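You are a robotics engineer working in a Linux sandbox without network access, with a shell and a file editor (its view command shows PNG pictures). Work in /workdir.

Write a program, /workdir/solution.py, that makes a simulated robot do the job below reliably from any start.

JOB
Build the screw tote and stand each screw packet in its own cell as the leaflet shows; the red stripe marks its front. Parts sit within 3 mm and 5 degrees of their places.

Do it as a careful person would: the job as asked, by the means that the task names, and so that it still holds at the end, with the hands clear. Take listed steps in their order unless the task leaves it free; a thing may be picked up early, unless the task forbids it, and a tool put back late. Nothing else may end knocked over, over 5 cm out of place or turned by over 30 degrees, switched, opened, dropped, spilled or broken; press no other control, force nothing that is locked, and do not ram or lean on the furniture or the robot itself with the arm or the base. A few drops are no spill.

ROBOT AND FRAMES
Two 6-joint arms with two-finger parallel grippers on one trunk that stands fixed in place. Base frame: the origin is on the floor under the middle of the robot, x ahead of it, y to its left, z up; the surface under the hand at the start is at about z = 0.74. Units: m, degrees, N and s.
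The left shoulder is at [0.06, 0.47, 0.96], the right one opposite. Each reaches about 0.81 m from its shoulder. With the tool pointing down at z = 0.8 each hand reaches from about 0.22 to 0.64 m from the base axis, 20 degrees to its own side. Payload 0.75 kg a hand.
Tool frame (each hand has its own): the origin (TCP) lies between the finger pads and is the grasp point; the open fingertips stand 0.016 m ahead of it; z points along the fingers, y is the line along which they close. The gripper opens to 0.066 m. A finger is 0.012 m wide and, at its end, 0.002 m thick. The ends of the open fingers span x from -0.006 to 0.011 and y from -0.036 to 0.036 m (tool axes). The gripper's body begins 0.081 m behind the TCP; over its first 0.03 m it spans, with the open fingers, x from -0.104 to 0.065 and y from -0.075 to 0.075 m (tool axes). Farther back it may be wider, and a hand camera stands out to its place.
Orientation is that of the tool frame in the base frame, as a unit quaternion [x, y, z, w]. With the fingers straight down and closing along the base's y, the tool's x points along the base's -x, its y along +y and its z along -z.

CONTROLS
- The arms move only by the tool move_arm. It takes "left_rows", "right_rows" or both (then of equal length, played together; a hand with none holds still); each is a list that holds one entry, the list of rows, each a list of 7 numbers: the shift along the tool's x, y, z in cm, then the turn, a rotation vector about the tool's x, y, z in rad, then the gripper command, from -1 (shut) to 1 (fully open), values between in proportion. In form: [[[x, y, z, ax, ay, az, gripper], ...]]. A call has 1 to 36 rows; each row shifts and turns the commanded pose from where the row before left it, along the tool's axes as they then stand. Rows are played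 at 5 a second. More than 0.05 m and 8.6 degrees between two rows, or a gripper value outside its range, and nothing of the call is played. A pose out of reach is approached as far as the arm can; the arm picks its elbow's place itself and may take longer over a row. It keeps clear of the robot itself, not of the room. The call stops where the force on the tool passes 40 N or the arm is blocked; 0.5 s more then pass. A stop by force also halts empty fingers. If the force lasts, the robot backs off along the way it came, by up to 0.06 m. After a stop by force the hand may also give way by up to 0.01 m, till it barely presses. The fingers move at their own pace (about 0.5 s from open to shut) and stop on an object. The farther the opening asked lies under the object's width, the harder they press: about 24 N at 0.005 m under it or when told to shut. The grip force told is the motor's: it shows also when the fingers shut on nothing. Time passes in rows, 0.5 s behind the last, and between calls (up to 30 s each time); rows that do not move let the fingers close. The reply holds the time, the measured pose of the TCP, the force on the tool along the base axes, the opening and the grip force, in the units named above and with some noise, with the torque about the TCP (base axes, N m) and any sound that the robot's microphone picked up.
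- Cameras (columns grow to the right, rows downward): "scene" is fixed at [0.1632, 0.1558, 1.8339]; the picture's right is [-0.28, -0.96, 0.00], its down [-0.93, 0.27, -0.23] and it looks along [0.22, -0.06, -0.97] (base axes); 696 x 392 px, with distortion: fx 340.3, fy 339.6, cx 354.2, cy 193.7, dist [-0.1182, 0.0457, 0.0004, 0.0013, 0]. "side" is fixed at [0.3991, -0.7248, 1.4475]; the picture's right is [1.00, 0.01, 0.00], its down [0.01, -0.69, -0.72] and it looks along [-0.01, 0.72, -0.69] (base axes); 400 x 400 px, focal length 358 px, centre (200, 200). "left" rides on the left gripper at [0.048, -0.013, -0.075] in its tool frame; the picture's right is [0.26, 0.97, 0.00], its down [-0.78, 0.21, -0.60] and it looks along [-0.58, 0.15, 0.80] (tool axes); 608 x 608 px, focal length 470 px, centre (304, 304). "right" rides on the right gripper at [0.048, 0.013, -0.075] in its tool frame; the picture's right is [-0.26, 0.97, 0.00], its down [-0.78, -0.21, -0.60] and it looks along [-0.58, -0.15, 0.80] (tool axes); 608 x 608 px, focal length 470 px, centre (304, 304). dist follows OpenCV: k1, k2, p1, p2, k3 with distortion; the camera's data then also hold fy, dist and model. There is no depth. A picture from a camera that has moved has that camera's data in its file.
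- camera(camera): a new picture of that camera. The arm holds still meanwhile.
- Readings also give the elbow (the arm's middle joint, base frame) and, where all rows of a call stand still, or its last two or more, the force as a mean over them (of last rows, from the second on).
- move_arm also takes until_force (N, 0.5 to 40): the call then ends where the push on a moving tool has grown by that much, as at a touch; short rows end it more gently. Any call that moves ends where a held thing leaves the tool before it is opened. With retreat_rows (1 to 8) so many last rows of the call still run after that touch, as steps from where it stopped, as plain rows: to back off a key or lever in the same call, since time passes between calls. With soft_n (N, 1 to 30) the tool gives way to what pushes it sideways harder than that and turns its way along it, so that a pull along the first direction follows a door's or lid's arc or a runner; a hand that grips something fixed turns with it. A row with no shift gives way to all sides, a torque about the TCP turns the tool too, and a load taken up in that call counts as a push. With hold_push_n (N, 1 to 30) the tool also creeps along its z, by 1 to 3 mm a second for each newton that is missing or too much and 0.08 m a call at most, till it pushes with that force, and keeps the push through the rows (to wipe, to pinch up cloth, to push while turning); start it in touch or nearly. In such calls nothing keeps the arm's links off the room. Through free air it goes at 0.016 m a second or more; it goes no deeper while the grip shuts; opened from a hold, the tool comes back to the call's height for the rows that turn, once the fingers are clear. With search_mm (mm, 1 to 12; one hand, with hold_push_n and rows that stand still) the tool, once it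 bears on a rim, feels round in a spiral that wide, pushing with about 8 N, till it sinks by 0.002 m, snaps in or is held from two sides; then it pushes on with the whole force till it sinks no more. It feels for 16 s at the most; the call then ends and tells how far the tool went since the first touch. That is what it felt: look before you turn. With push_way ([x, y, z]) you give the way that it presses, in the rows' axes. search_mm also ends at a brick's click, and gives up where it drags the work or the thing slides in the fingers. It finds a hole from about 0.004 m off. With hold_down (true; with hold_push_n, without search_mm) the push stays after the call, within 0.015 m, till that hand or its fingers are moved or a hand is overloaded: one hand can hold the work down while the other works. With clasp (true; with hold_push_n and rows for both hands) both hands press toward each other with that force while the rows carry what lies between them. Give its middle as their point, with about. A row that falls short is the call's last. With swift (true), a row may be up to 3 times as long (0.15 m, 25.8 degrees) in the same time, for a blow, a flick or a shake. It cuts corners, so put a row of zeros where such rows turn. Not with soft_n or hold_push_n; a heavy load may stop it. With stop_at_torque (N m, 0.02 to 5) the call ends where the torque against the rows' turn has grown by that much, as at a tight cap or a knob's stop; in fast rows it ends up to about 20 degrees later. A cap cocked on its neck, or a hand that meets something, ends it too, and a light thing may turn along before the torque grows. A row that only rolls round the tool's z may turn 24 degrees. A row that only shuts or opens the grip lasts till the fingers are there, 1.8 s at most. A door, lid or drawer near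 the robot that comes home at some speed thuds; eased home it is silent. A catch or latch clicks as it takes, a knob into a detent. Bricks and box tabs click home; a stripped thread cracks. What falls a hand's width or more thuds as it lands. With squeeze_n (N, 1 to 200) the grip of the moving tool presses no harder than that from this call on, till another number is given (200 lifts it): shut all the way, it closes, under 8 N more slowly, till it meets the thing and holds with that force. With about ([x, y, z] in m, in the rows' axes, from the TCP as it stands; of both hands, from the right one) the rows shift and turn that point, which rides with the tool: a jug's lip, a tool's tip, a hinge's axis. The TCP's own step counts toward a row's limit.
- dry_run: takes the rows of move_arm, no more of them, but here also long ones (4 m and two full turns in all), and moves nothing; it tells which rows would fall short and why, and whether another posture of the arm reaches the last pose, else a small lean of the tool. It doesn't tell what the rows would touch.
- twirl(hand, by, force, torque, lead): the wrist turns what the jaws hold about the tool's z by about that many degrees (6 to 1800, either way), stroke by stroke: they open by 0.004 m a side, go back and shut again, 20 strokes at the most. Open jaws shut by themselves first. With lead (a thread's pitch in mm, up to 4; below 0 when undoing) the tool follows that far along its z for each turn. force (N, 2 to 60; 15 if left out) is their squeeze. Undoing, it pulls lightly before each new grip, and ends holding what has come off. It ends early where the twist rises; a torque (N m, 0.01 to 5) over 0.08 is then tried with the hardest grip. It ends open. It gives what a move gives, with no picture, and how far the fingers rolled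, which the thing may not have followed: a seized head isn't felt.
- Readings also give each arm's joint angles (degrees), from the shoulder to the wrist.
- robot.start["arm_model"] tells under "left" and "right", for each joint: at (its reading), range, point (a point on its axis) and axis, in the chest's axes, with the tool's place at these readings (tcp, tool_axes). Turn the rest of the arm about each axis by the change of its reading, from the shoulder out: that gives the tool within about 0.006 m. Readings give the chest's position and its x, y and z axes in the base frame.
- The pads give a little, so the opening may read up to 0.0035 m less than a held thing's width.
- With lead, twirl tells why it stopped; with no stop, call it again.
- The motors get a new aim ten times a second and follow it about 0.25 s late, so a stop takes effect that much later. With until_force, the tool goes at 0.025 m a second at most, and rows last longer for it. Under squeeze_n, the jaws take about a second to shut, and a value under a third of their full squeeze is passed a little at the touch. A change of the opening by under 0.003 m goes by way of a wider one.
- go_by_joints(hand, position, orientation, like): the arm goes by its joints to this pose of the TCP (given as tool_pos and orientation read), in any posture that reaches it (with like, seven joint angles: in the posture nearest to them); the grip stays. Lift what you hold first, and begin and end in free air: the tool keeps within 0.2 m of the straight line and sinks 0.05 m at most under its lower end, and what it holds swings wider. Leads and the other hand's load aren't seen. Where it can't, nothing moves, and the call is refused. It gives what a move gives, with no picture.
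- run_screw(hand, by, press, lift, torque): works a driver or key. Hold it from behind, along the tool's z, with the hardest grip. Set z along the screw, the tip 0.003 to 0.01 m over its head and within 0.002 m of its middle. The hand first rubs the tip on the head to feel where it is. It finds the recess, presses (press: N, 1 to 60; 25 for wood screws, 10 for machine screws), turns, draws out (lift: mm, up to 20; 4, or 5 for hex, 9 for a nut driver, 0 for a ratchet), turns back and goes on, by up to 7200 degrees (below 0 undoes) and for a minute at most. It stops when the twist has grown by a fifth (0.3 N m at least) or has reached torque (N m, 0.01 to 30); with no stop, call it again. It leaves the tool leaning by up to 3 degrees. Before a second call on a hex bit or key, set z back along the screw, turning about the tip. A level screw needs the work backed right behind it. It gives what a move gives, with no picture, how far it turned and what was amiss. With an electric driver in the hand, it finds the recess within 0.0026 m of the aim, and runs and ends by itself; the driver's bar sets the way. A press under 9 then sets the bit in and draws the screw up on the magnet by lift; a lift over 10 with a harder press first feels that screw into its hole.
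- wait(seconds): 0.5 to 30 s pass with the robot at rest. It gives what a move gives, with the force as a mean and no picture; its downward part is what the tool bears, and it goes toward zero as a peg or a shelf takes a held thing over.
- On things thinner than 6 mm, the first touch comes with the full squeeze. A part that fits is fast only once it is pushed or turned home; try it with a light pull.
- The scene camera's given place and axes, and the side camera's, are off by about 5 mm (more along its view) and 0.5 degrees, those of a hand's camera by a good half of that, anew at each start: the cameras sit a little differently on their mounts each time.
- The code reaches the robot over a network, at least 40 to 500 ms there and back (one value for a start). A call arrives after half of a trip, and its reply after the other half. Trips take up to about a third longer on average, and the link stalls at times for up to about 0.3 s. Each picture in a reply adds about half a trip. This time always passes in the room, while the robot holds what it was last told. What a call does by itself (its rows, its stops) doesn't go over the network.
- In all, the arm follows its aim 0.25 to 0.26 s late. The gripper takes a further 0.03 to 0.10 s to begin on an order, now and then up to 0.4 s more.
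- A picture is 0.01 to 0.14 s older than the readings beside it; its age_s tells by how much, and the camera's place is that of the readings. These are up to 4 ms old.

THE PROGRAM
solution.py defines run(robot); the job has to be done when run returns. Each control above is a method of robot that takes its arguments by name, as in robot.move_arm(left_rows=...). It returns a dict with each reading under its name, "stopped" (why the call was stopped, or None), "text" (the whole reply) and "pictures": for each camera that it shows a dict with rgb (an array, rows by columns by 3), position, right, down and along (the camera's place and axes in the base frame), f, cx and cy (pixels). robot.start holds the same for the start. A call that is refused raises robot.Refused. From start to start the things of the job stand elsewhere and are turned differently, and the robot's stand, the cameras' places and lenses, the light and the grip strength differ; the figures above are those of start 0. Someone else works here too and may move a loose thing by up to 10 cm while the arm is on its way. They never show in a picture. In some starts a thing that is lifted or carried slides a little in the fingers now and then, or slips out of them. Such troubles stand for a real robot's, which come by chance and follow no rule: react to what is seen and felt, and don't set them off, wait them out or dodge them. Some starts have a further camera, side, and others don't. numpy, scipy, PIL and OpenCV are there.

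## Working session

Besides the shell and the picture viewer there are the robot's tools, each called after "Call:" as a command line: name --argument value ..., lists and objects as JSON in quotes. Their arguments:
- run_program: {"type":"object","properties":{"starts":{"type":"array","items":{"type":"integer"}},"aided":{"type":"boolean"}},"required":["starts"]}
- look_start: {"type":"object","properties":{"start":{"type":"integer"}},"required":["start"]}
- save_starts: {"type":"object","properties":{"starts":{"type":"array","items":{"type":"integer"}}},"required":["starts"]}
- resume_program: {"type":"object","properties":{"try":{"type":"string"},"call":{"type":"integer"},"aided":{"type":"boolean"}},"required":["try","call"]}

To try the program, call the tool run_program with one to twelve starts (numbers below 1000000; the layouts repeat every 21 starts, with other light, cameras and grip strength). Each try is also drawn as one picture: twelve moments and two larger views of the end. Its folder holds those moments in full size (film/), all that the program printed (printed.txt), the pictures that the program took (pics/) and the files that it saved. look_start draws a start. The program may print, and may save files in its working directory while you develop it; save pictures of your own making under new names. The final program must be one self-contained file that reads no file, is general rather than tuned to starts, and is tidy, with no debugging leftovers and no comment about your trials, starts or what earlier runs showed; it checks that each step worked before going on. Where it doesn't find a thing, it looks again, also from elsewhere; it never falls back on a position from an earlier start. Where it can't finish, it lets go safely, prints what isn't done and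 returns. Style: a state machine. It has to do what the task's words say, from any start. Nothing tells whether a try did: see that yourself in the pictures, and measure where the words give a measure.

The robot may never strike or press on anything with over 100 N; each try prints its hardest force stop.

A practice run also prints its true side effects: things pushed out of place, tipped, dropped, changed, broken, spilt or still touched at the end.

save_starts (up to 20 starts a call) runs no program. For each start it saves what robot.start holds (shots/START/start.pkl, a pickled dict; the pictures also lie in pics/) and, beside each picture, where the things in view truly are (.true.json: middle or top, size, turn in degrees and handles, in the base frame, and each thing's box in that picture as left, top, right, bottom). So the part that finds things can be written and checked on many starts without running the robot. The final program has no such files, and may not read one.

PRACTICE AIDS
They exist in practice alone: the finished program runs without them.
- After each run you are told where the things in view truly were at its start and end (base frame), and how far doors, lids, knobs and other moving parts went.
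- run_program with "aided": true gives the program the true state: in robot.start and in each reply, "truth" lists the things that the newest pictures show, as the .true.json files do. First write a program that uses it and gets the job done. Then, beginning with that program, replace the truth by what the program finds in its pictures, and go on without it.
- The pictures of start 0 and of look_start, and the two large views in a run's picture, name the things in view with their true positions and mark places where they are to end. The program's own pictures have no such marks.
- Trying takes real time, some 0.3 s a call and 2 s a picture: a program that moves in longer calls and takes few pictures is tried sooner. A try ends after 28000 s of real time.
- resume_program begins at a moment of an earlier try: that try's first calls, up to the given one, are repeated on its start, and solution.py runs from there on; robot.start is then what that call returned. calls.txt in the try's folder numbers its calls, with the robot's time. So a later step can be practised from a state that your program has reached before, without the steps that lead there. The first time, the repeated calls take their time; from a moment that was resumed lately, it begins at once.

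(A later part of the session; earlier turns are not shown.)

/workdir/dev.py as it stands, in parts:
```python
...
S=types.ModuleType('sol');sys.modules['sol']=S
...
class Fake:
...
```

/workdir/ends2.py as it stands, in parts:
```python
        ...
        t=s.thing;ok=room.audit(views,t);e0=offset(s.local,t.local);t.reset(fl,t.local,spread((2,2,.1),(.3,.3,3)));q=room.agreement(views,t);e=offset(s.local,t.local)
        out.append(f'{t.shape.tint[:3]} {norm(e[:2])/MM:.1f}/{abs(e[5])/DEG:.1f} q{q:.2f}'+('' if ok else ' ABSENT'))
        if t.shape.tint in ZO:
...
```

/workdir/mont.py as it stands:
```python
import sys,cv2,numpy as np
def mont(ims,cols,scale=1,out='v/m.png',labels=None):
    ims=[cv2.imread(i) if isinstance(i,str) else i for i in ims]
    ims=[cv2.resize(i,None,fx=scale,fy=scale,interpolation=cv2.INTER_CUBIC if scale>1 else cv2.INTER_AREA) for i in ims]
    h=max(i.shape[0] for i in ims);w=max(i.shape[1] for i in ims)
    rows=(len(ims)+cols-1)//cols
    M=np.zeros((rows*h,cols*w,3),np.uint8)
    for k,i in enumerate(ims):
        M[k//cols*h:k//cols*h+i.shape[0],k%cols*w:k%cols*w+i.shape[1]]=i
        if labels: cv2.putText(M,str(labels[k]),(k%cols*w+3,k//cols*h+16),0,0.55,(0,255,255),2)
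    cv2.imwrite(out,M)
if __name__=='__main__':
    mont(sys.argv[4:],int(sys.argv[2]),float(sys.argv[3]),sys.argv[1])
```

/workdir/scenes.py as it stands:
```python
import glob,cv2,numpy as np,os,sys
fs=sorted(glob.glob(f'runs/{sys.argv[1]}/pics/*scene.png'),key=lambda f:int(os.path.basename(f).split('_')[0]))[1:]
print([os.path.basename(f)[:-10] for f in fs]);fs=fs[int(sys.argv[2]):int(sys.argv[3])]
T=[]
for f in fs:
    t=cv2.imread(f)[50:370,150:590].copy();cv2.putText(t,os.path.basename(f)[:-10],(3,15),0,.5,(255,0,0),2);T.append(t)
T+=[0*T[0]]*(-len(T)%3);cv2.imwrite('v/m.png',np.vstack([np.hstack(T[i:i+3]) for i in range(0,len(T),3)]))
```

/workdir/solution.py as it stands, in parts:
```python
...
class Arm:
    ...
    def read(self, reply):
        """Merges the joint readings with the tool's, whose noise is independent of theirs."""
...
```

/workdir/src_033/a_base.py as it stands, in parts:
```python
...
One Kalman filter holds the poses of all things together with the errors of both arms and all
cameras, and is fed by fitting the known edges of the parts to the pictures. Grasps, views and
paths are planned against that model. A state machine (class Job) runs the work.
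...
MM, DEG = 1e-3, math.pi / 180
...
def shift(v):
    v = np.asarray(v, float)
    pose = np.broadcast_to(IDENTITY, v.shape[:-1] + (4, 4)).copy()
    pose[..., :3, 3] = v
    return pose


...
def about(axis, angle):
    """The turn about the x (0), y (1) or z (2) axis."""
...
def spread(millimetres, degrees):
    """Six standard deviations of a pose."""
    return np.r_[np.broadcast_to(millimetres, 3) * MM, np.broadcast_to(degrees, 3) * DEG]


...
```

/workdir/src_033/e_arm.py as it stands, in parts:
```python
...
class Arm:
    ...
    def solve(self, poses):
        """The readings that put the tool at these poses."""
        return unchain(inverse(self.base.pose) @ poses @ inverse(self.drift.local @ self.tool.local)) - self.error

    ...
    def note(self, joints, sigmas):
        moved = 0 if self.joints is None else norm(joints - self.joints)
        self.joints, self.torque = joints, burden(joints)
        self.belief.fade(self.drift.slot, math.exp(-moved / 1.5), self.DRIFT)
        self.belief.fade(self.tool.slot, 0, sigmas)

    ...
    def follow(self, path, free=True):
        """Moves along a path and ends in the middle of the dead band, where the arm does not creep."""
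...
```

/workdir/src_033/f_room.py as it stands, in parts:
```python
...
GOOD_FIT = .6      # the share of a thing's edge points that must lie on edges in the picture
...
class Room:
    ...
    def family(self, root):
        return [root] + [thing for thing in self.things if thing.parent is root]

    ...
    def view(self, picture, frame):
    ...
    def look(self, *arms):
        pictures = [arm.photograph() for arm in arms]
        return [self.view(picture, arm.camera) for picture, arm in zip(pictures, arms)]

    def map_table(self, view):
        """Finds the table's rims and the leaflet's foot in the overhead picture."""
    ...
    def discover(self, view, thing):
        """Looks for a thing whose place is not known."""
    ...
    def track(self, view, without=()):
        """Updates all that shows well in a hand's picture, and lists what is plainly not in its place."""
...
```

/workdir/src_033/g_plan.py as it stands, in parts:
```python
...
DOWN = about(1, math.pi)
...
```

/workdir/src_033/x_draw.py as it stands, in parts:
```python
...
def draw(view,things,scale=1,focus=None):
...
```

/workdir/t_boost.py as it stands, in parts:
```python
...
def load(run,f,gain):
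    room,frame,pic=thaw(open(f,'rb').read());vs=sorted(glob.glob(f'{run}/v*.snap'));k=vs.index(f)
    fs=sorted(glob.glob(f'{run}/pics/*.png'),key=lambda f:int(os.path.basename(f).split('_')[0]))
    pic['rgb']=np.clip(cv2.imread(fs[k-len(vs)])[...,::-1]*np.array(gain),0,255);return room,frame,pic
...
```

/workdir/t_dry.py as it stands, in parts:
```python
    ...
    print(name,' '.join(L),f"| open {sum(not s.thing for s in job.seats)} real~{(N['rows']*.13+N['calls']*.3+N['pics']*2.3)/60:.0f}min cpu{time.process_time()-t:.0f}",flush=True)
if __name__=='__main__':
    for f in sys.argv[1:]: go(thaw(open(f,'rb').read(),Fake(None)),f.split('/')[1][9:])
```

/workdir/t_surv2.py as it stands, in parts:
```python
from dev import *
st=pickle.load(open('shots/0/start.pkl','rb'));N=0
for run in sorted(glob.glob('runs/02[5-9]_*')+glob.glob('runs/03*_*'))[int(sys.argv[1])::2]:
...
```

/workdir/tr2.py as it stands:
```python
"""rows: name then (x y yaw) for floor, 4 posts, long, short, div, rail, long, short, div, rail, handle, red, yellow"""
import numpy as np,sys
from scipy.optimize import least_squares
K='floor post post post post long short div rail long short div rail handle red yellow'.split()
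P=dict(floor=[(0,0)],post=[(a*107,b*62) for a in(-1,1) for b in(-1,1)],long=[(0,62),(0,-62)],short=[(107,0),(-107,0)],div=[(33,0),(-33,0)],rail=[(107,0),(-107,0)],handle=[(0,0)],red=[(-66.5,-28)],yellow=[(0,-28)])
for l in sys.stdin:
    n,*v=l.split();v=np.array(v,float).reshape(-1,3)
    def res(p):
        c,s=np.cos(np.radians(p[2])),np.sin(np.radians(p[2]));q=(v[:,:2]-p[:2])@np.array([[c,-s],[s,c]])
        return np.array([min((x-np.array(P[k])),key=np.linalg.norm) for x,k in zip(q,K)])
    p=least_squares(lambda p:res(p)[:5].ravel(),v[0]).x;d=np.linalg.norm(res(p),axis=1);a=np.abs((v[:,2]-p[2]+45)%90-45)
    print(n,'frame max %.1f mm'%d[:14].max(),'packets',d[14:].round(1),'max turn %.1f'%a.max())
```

```bash
cd /workdir && export OMP_NUM_THREADS=1 OPENBLAS_NUM_THREADS=1 && python3 tr2.py <<'EOF'
48 521 -39 -89 456 67 91 580 69 1 585 -146 -89 461 -148 -179 459 -41 -89 519 68 1 520 -7 1 519 68 -179 583 -39 91 522 -147 1 521 -73 1 523 -147 1 520 -39 -89 492 28 91 492 -41 -89
50 470 34 -90 531 142 0 407 141 91 532 -72 -90 408 -73 -180 532 35 -90 469 141 0 470 67 0 470 142 -180 408 34 90 470 -73 -180 471 1 0 471 -73 0 471 34 -90 441 100 91 442 34 90
51 471 5 -89 410 -103 -179 407 111 91 534 -102 -89 531 113 1 408 3 91 469 112 1 470 38 1 469 112 -179 532 5 91 471 -102 1 471 -28 1 471 -102 1 471 4 -89 441 71 -90 442 4 90
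52 470 16 -91 533 122 -1 406 -91 179 409 124 89 530 -92 -91 532 15 -91 472 123 -1 470 48 -1 472 124 179 408 17 89 468 -92 179 469 -18 -1 468 -92 0 469 16 -91 442 83 -91 441 16 -91
53 469 -20 -92 409 89 88 404 -125 179 528 -128 -91 533 86 -2 406 -17 89 471 88 -2 469 14 -2 471 88 -1 531 -20 89 466 -127 -1 467 -52 178 466 -127 179 469 -19 -92 442 48 89 439 -19 88
54 518 -10 -94 463 101 86 587 93 -4 449 -113 176 573 -121 -94 580 -13 86 524 97 -3 520 23 -4 525 97 176 456 -5 -94 511 -117 176 516 -43 -4 512 -117 176 519 -10 -94 494 59 -94 490 -7 -94
55 516 2 -91 579 108 -1 452 -105 179 576 -107 -91 455 110 89 453 3 -91 517 109 -1 516 35 -1 516 110 -1 577 1 -91 514 -106 -1 515 -32 -1 514 -106 -1 516 1 -91 487 69 -90 487 3 89
65 533 10 -92 474 119 89 598 115 -1 468 -96 178 592 -99 -91 471 12 -92 536 117 -1 533 43 -1 536 118 178 595 8 -92 530 -98 -2 532 -23 -2 531 -98 -2 532 11 -92 506 79 89 506 11 89
66 466 37 -90 527 144 0 403 144 90 528 -70 -90 404 -70 -180 403 37 90 465 144 0 465 70 0 466 145 180 527 37 -90 465 -70 -180 465 4 0 465 -71 -180 466 38 -90 437 102 90 437 37 90
70 561 29 -92 618 -80 -92 494 -76 178 626 134 -2 502 138 88 622 27 88 564 136 -2 561 62 -2 564 136 -2 498 32 -92 556 -78 178 559 -4 -2 557 -79 -2 560 29 -92 535 96 -92 532 29 89
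77(3posts) 516 34 -91 575 -75 -91 457 143 89 451 -71 179 451 -71 179 454 35 -92 518 142 -2 517 67 -1 519 142 179 578 32 -91 513 -73 -2 515 1 -1 514 -73 179 517 34 -91 490 101 -91 488 36 89
61 516 13 90 454 120 90 578 120 0 577 -94 -90 453 -94 180 578 12 90 516 121 -180 516 46 180 517 120 180 454 13 90 516 -94 0 516 -20 0 516 -94 -180 517 13 90 544 -53 -90 544 12 90
EOF
sed -i "s/out.append(f'{t.shape.tint\[:3\]} {norm(e\[:2\])\/MM:.1f}/out.append(f'{t.shape.tint[:3]} {norm(e0[:2])\/MM:.1f},{norm(e[:2])\/MM:.1f}/" ends2.py; python3 ends2.py 034 <<'EOF'
48 521 -39 -89
50 470 34 -90
51 471 5 -89
52 470 16 -91
53 469 -20 -92
54 518 -10 -94
55 516 2 -91
65 533 10 -92
66 466 37 -90
70 561 29 -92
77 516 34 -91
61 516 13 90
EOF
cp v/m.png v/all034.png; python3 mont.py v/a.png 3 0.7 $(ls runs/034_start200077/pics/*.png | awk -F/ '{print $NF" "$0}' | sort -n | cut -d' ' -f2 | tail -5 | head -3); grep -v -E "(camera|move_arm|go_by_joints)$" runs/034_start200054/calls.txt | head
```

```text
48 frame max 1.1 mm packets [1.7 1.2] max turn 0.2
50 frame max 1.5 mm packets [0.8 0.5] max turn 0.7
51 frame max 1.1 mm packets [0.7 0.7] max turn 0.8
52 frame max 1.5 mm packets [0.6 0.6] max turn 0.8
53 frame max 1.3 mm packets [0.5 1.6] max turn 0.6
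54 frame max 1.0 mm packets [0.9 1.2] max turn 0.7
55 frame max 1.8 mm packets [1.6 1.2] max turn 0.8
65 frame max 1.6 mm packets [2.1 1.1] max turn 0.6
66 frame max 1.4 mm packets [1.4 0.6] max turn 0.2
70 frame max 1.3 mm packets [0.6 1. ] max turn 1.1
77(3posts) frame max 1.5 mm packets [0.3 1.1] max turn 0.7
61 frame max 1.4 mm packets [0.9 1. ] max turn 0.2
48 [0.87, 0.74, 0.8] red 1.4,1.6/0.0 q0.85 | yel 1.3,1.6/0.5 q0.85 | gre 0.4,0.4/0.0 q0.88 | blu 0.6,0.7/1.0 q0.88 | ora 1.6,1.6/0.8 q0.90 | pur 1.4,0.9/0.0 q0.67
50 [0.9, 0.88, 0.87] red 0.7,0.6/0.6 q0.87 | yel 0.6,0.8/0.5 q0.88 | gre 0.8,0.7/0.6 q0.85 | blu 0.6,0.9/0.2 q0.88 | ora 1.2,1.4/0.0 q0.91 | pur 0.6,0.6/0.5 q0.87
51 [0.94, 0.9, 0.84] red 0.2,0.2/0.4 q0.95 | yel 0.1,0.2/0.5 q0.94 | gre 0.5,0.4/1.2 q0.84 | blu 1.1,1.2/0.1 q0.92 | ora 1.5,1.7/0.1 q0.93 | pur 0.5,0.6/0.2 q0.79
52 [0.93, 0.83, 0.86] red 1.0,1.0/0.4 q0.83 | yel 1.2,1.2/0.0 q0.88 | gre 0.3,0.4/0.0 q0.93 | blu 1.1,1.1/0.1 q0.88 | ora 0.8,2.0/0.4 q0.58 | pur 0.5,0.9/0.2 q0.67
53 [0.97, 0.86, 0.88] red 0.4,0.3/0.4 q0.62 | yel 1.5,1.5/0.3 q0.84 | gre 0.5,0.7/0.4 q0.89 | blu 0.4,0.4/0.1 q0.93 | ora 0.7,0.7/0.3 q0.84 | pur 1.0,1.0/0.3 q0.87
54 [0.95, 0.93, 0.87] red 0.7,6.2/0.0 q0.60 | yel 1.1,1.2/0.1 q0.93 | gre 0.6,0.6/0.1 q0.91 | blu 0.7,0.6/0.5 q0.94 | ora 1.2,1.4/0.5 q0.95 | pur 0.4,0.4/0.6 q0.92
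55 [0.97, 0.87, 0.84] red 0.5,5.2/0.1 q0.71 | yel 0.6,0.6/0.1 q0.93 | gre 0.6,0.6/0.3 q0.91 | blu 1.4,1.4/0.2 q0.85 | ora 0.4,2.8/0.3 q0.70 | pur 0.8,0.7/0.6 q0.88
65 [0.95, 0.9, 0.89] red 2.1,1.8/0.1 q0.82 | yel 1.4,1.6/0.1 q0.92 | gre 0.7,0.7/0.2 q0.89 | blu 2.0,2.1/0.1 q0.77 | ora 0.4,0.5/0.3 q0.91 | pur 1.3,1.5/0.2 q0.89
66 [0.9, 0.91, 0.84] red 1.2,1.4/0.1 q0.93 | yel 0.2,0.3/0.3 q0.94 | gre 0.9,1.1/0.1 q0.86 | blu 1.8,1.9/0.1 q0.93 | ora 0.5,0.5/0.2 q0.91 | pur 0.3,0.4/0.2 q0.86
70 [0.93, 0.95, 0.93] red 0.5,1.2/0.0 q0.72 | yel 0.9,0.9/0.7 q0.92 | gre 0.2,0.2/0.1 q0.94 | blu 1.5,1.3/0.0 q0.85 | ora 0.8,0.9/0.4 q0.91 | pur 0.4,0.4/0.2 q0.91
77 [0.93, 0.85, 0.86] red 0.3,0.3/1.2 q0.67 | yel 1.1,1.2/0.3 q0.81 | gre 0.5,0.8/0.2 q0.90 | blu 1.3,1.3/0.0 q0.91 | ora 0.6,2.4/0.2 q0.60 | pur 1.0,0.9/0.6 q0.77
61 [0.83, 0.3, 0.83] red 0.4,0.3/0.3 q0.85 | yel 1.0,1.1/0.2 q0.83 | gre 0.9,0.9/0.2 q0.59 | blu 0.9,1.0/0.3 q0.74 | ora 1.0,1.1/0.2 q0.77 | pur 0.5,0.6/0.1 q0.87
```

View /workdir/v/all034.png

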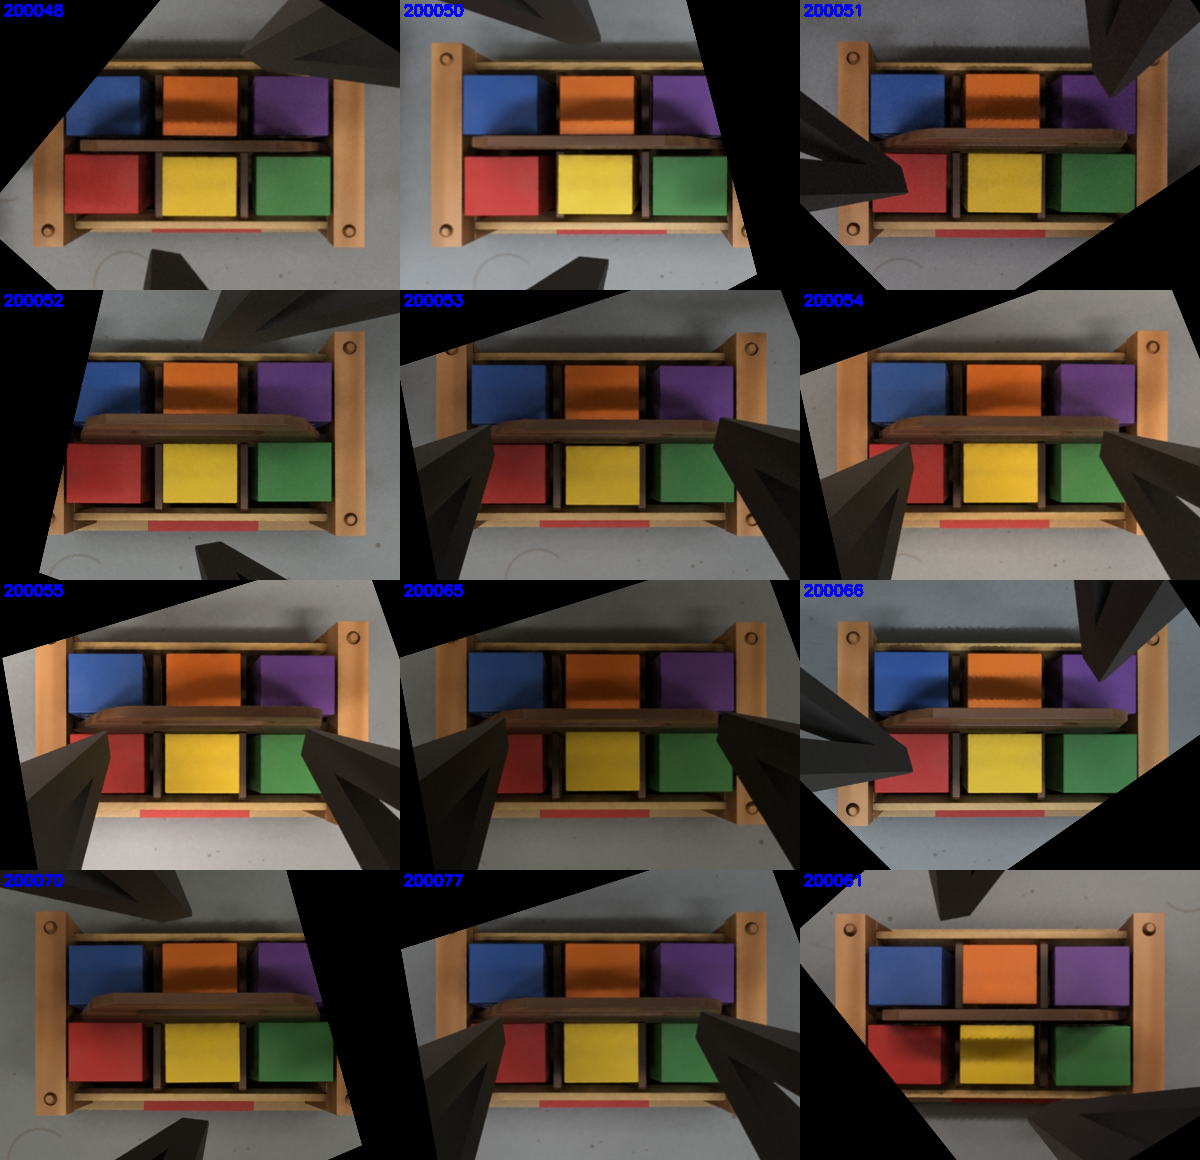

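View /workdir/v/a.png

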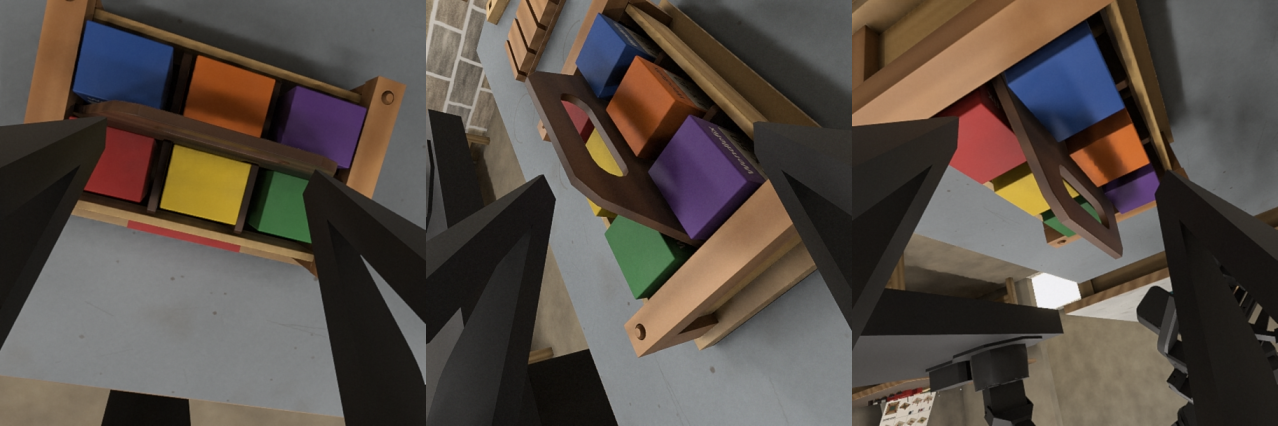

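```bash
cd /workdir && R=runs/034_start200054; ls $R/pics/*.png | awk -F/ '{print $NF}' | sort -n | sed 's/.png//;s/_left/L/;s/_right/R/;s/_scene/S/' | tr '\n' ' '; echo; python3 - <<'EOF'
L=[l.split() for l in open('/workdir/runs/034_start200054/calls.txt')]
print(L[:2]);print(''.join({'camera':'C','move_arm':'m','go_by_joints':'j'}.get(l[3],'?')+(f'[{l[0]}]' if int(l[0])%50==0 else '') for l in L))
EOF
python3 mont.py v/a.png 6 0.36 $(ls $R/pics/*.png | awk -F/ '{print $NF" "$0}' | sort -n | cut -d' ' -f2 | grep -v -E "000_|scene" | head -12); python3 scenes.py 034_start200054 0 3 | cut -c1-50
```

```text
000L 000R 000S 000_side 007S 011L 015L 019L 023L 027L 030S 034L 038L 042L 046L 052R 056R 060R 064R 067R 071L 074R 078R 081R 085R 088R 092R 095R 096S 099L 103L 114L 120S 123R 133R 139S 143L 152L 158S 162R 174R 180S 184R 197S 201L 212L 216L 222R 223L 229R 230L 232R 233L 237S 240R 253R 259R 261R 265S 269R 280R 284R 286R 289S 293L 307L 312L 314L 321L 325R 328L 329S 332L 347L 350R 354R 355L 357R 358L 361S 366L 376L 379R 384R 385L 387R 388L 394L 398L 401R 402S 405L 416L 419R 424R 425L 430R 431L 434S 439L 450L 454R 459R 460L 462R 463L 469R 470L 474R 475L 478S 482L 493L 496R 503R 504L 508R 509L 512S 516L 524L 527R 533R 534L 538R 540L 546L 549R 552R 553S 556L 567L 570R 578R 579L 584R 585L 591L 594L 597R 598S 601R 610R 614L 620L 621R 624L 625R 628S 631L 642L 646R 652R 653L 655R 656L 661R 662L 666R 667L 673L 676R 679L 680S 683R 694R 700R 706R 709S 714R 723R 728S 733R 742R 745R 751R 754R 760R 763R 766L 767S 770R 780R 783R 790R 793S 797R 809R 817R 824R 827S 831R 842R 847S 851L 864L 868R 874R 875L 881R 882L 885R 886L 891R 892L 896S 899R 911R 916S 920R 934R 940R 946R 952R 955R 959L 970L 973L 976R 979L 989L 992L 995R 998L 1002R 1010R 
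[['1', '0.8', 's', 'go_by_joints'], ['2', '6.0', 's', 'move_arm']]
jmjmCmjCmjCmjCmjCmjCmCmjCmjCmjCmjCmmjCmjCmjCmjCmjC[50]mjCmjCmjCmjCmjCmjCmjCmjCCmjCmjCmmmmmmmmjCmmmmCmjCm[100]mmmmmmjCmmmmCmjmCmmmmmmjCmmmmCmjmCmmmmmmmmmjCmmmmC[150]mjmCmmmmmmmmmmmCmjmCmmmmmmmmjCmmmCmmjmCCmmmmmCCmCC[200]mmCmjCmmmmmmmmmmjCmmmmmCmCmmCmjmCmmmmmmmmjCmmmCmCm[250]mCmjmCmmmmmmmmmmmjCmmmmCmCmmmjmCmjmCmjCCmjCmmmmmmm[300]mmmmmjCmjCmmmCCmCCmmCmmjmCmmmmmmmjCmjCmmmmCCmCCmmm[350]jmCmjCmjCCmjCmmmmmmmmmjCmjCmmmCCmmmmCCmmCmmjmCmmmm[400]mmmmmjCmjCmmmmCCmCCmmmmmCCmmmCCmmCmjmCmmmmmmmmmjCm[450]jCmmmmmCCmmmCCmmCmjmCmmmmmmjCmjCmmmmmCCmmmCCmmmjmC[500]mjCmjCCmjCmmmmmmmmmjCmjCmmmmmmmCCmmmCCmmmjmCmjCmjC[550]CmjCmmmmmmmjCmmjCmmmmmCCmmCCmmCmjCmmmmmmmmmjCmjmCm[600]mmmmCCmCCmmmmCCmmCCmmmjmCmjCmjCCmjCmmmmmmmmmjCmmmm[650]mCmmmmmCmmCmmjmCmmmmmmmjCmmmmCmmjmCmmmmmmmjCmmCmmm[700]mmCmmCmmmjmCmjCmjCCmjCmmmmmmmmjCmmCmmmmmmCmmCmjmCm[750]mmmmmmmmmjCmmmmmmmCmmmmmmCmmCmjmCmmmmmmmmmjCmmmmCm[800]mjCmmmmmmmmmmmjCmjmCmmmmmCCmmmmmCCmmCCmmmmCCmmCmjC[850]mmmmmmmjmmjCmmmmCmjmCmmmmmmmmmmmmjCmmmmmCmmmmmCmmm[900]jmCmjCmjmCmmjmmmmmjCmjCmjCmjCmmjmmmmmjCmjCmjCmjCmj[950]CmmmmmmjCmmmmmm
['007', '030', '096', '120', '139', '158', '180', 
```

View /workdir/v/a.png

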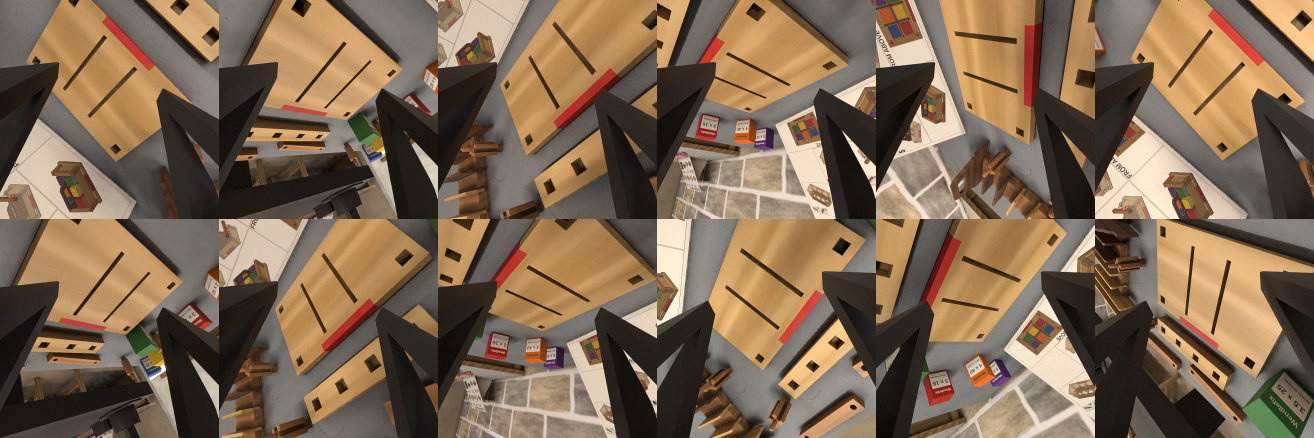

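View /workdir/v/m.png

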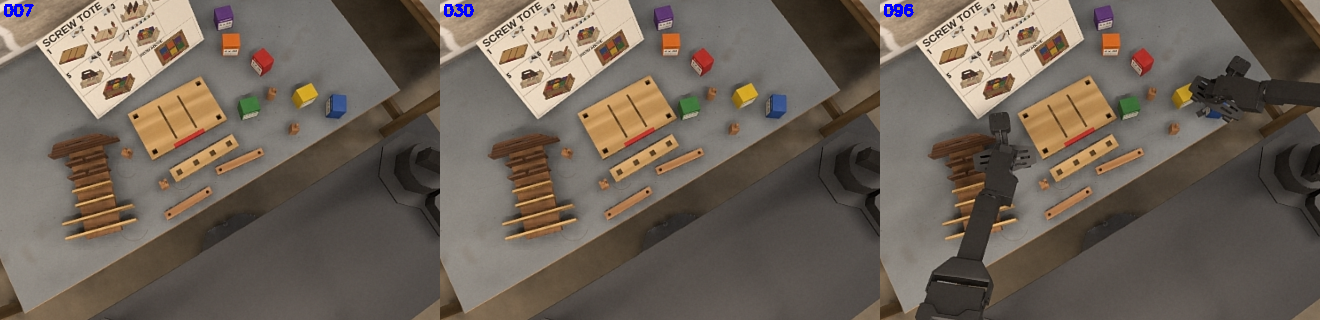

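```bash
cd /workdir && export OMP_NUM_THREADS=1 OPENBLAS_NUM_THREADS=1; R=runs/034_start200054; sed -n 849,863p $R/calls.txt | tr '\n' ';'; echo; python3 - <<'EOF'
import cv2,numpy as np
R='runs/034_start200054/pics/';a=[cv2.imread(R+n+'.png') for n in('896_scene','899_right','916_scene','911_right')]
a=[cv2.resize(x,(392,392)) if x.shape[0]>400 else x for x in a];cv2.imwrite('v/m.png',np.vstack([np.hstack(a[:2]),np.hstack(a[2:])]))
EOF
cat > t_cal.py <<'EOF'
from dev import *
st=pickle.load(open('shots/0/start.pkl','rb'))
def P(f):
    pic=json.load(open(f[:-3]+'json'));pic['rgb']=cv2.imread(f)[...,::-1].copy();return pic
def replay(run,seed,n=8,show=False):
    S.RANDOM=np.random.default_rng(seed)
    fs=[f for f in sorted(glob.glob(run+'/pics/*.png'),key=lambda f:int(os.path.basename(f).split('_')[0])) if '/000_' not in f]
    st['pictures']['scene']=pic=P(fs[0]);rb=Fake(st);room=Room(rb)
    def park(arm,wide):
        place,way=([.2,.67,1.05],55) if wide else ([.27,.55,1.0],0)
        arm.note(arm.solve(shift(np.multiply(place,[1,arm.outward,1]))@about(2,way*DEG*arm.outward)@DOWN),spread(.3,.1))
    for arm in room.arms: park(arm,1)
    v=room.view(pic,room.overhead);room.map_table(v)
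    for t in room.things[:2] if not show else room.things:
        if not t.found and not t.parent and room.discover(v,t) and t in (room.floor,room.rack): room.follow(v,room.family(t))
    out=[];ims=[]
    for f in fs[1:1+n]:
        if 'scene' in f: break
        arm=room.arms['right' in f];pic=P(f);rb.camera=lambda camera:dict(pictures={camera:pic})
        if arm.side=='right': park(arm.other,0)
        v,=room.look(arm);ft=room.follow(v,[room.floor]);out.append(f'{ft.quality:.2f}/{ft.state@ft.state:.0f}')
        if ft.quality>GOOD_FIT: room.track(v,[room.floor])
        if show: ims.append(cv2.resize(draw(v,room.present),(420,420)))
    if show: cv2.imwrite('v/a.png',np.hstack(ims[:3]))
    return out,room
if __name__=='__main__':
    for seed in range(8):
        o,room=replay('runs/034_start200054',seed,show=seed==0);print(seed,o,room.arms[0].error/DEG,flush=True)
EOF
time python3 t_cal.py
```

```text
849 1466.0 s go_by_joints;850 1466.0 s camera;851 1467.1 s move_arm;852 1468.1 s move_arm;853 1470.1 s move_arm;854 1472.2 s move_arm;855 1473.7 s move_arm;856 1475.6 s move_arm;857 1477.5 s move_arm;858 1479.3 s go_by_joints;859 1481.2 s move_arm;860 1485.1 s move_arm;861 1485.8 s go_by_joints;862 1485.9 s camera;863 1487.6 s move_arm;
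0 ['0.00/0', '0.00/0', '0.00/0', '0.00/0', '0.00/0'] [0. 0. 0. 0. 0. 0.]
1 ['0.00/0', '0.00/0', '0.00/0', '0.00/0', '0.00/0'] [0. 0. 0. 0. 0. 0.]
2 ['0.00/0', '0.00/0', '0.00/0', '0.00/0', '0.00/0'] [0. 0. 0. 0. 0. 0.]
3 ['0.00/0', '0.00/0', '0.00/0', '0.00/0', '0.00/0'] [0. 0. 0. 0. 0. 0.]
4 ['0.00/0', '0.00/0', '0.00/0', '0.00/0', '0.00/0'] [0. 0. 0. 0. 0. 0.]
5 ['0.00/0', '0.00/0', '0.00/0', '0.00/0', '0.00/0'] [0. 0. 0. 0. 0. 0.]
6 ['0.00/0', '0.00/0', '0.00/0', '0.00/0', '0.00/0'] [0. 0. 0. 0. 0. 0.]
7 ['0.00/0', '0.00/0', '0.00/0', '0.00/0', '0.00/0'] [0. 0. 0. 0. 0. 0.]
real	0m13.070s
user	0m12.442s
sys	0m0.611s
```

View /workdir/v/m.png

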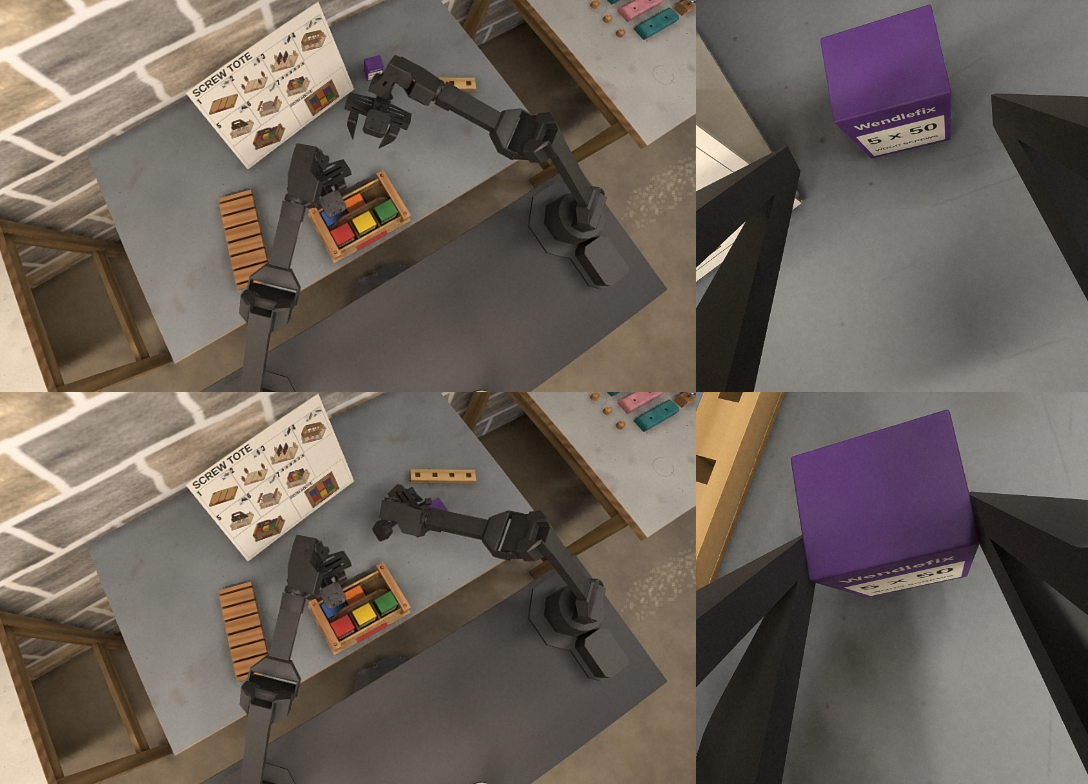

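```bash
cd /workdir && cmp solution.py final_033.py && echo same && wc -l solution.py && python3 -c "import ast;ast.parse(open('solution.py').read());print('parses')" && grep -nE "open\(|imread|imwrite|pickle|np\.load|np\.save|truth" solution.py | head; grep -nE "^(import|from) " solution.py
```

```text
same
2853 solution.py
parses
7:import collections
8:import contextlib
9:import functools
10:import itertools
11:import math
13:import cv2
14:import numpy as np
15:from scipy.spatial.distance import cdist
16:from scipy.spatial.transform import Rotation
```

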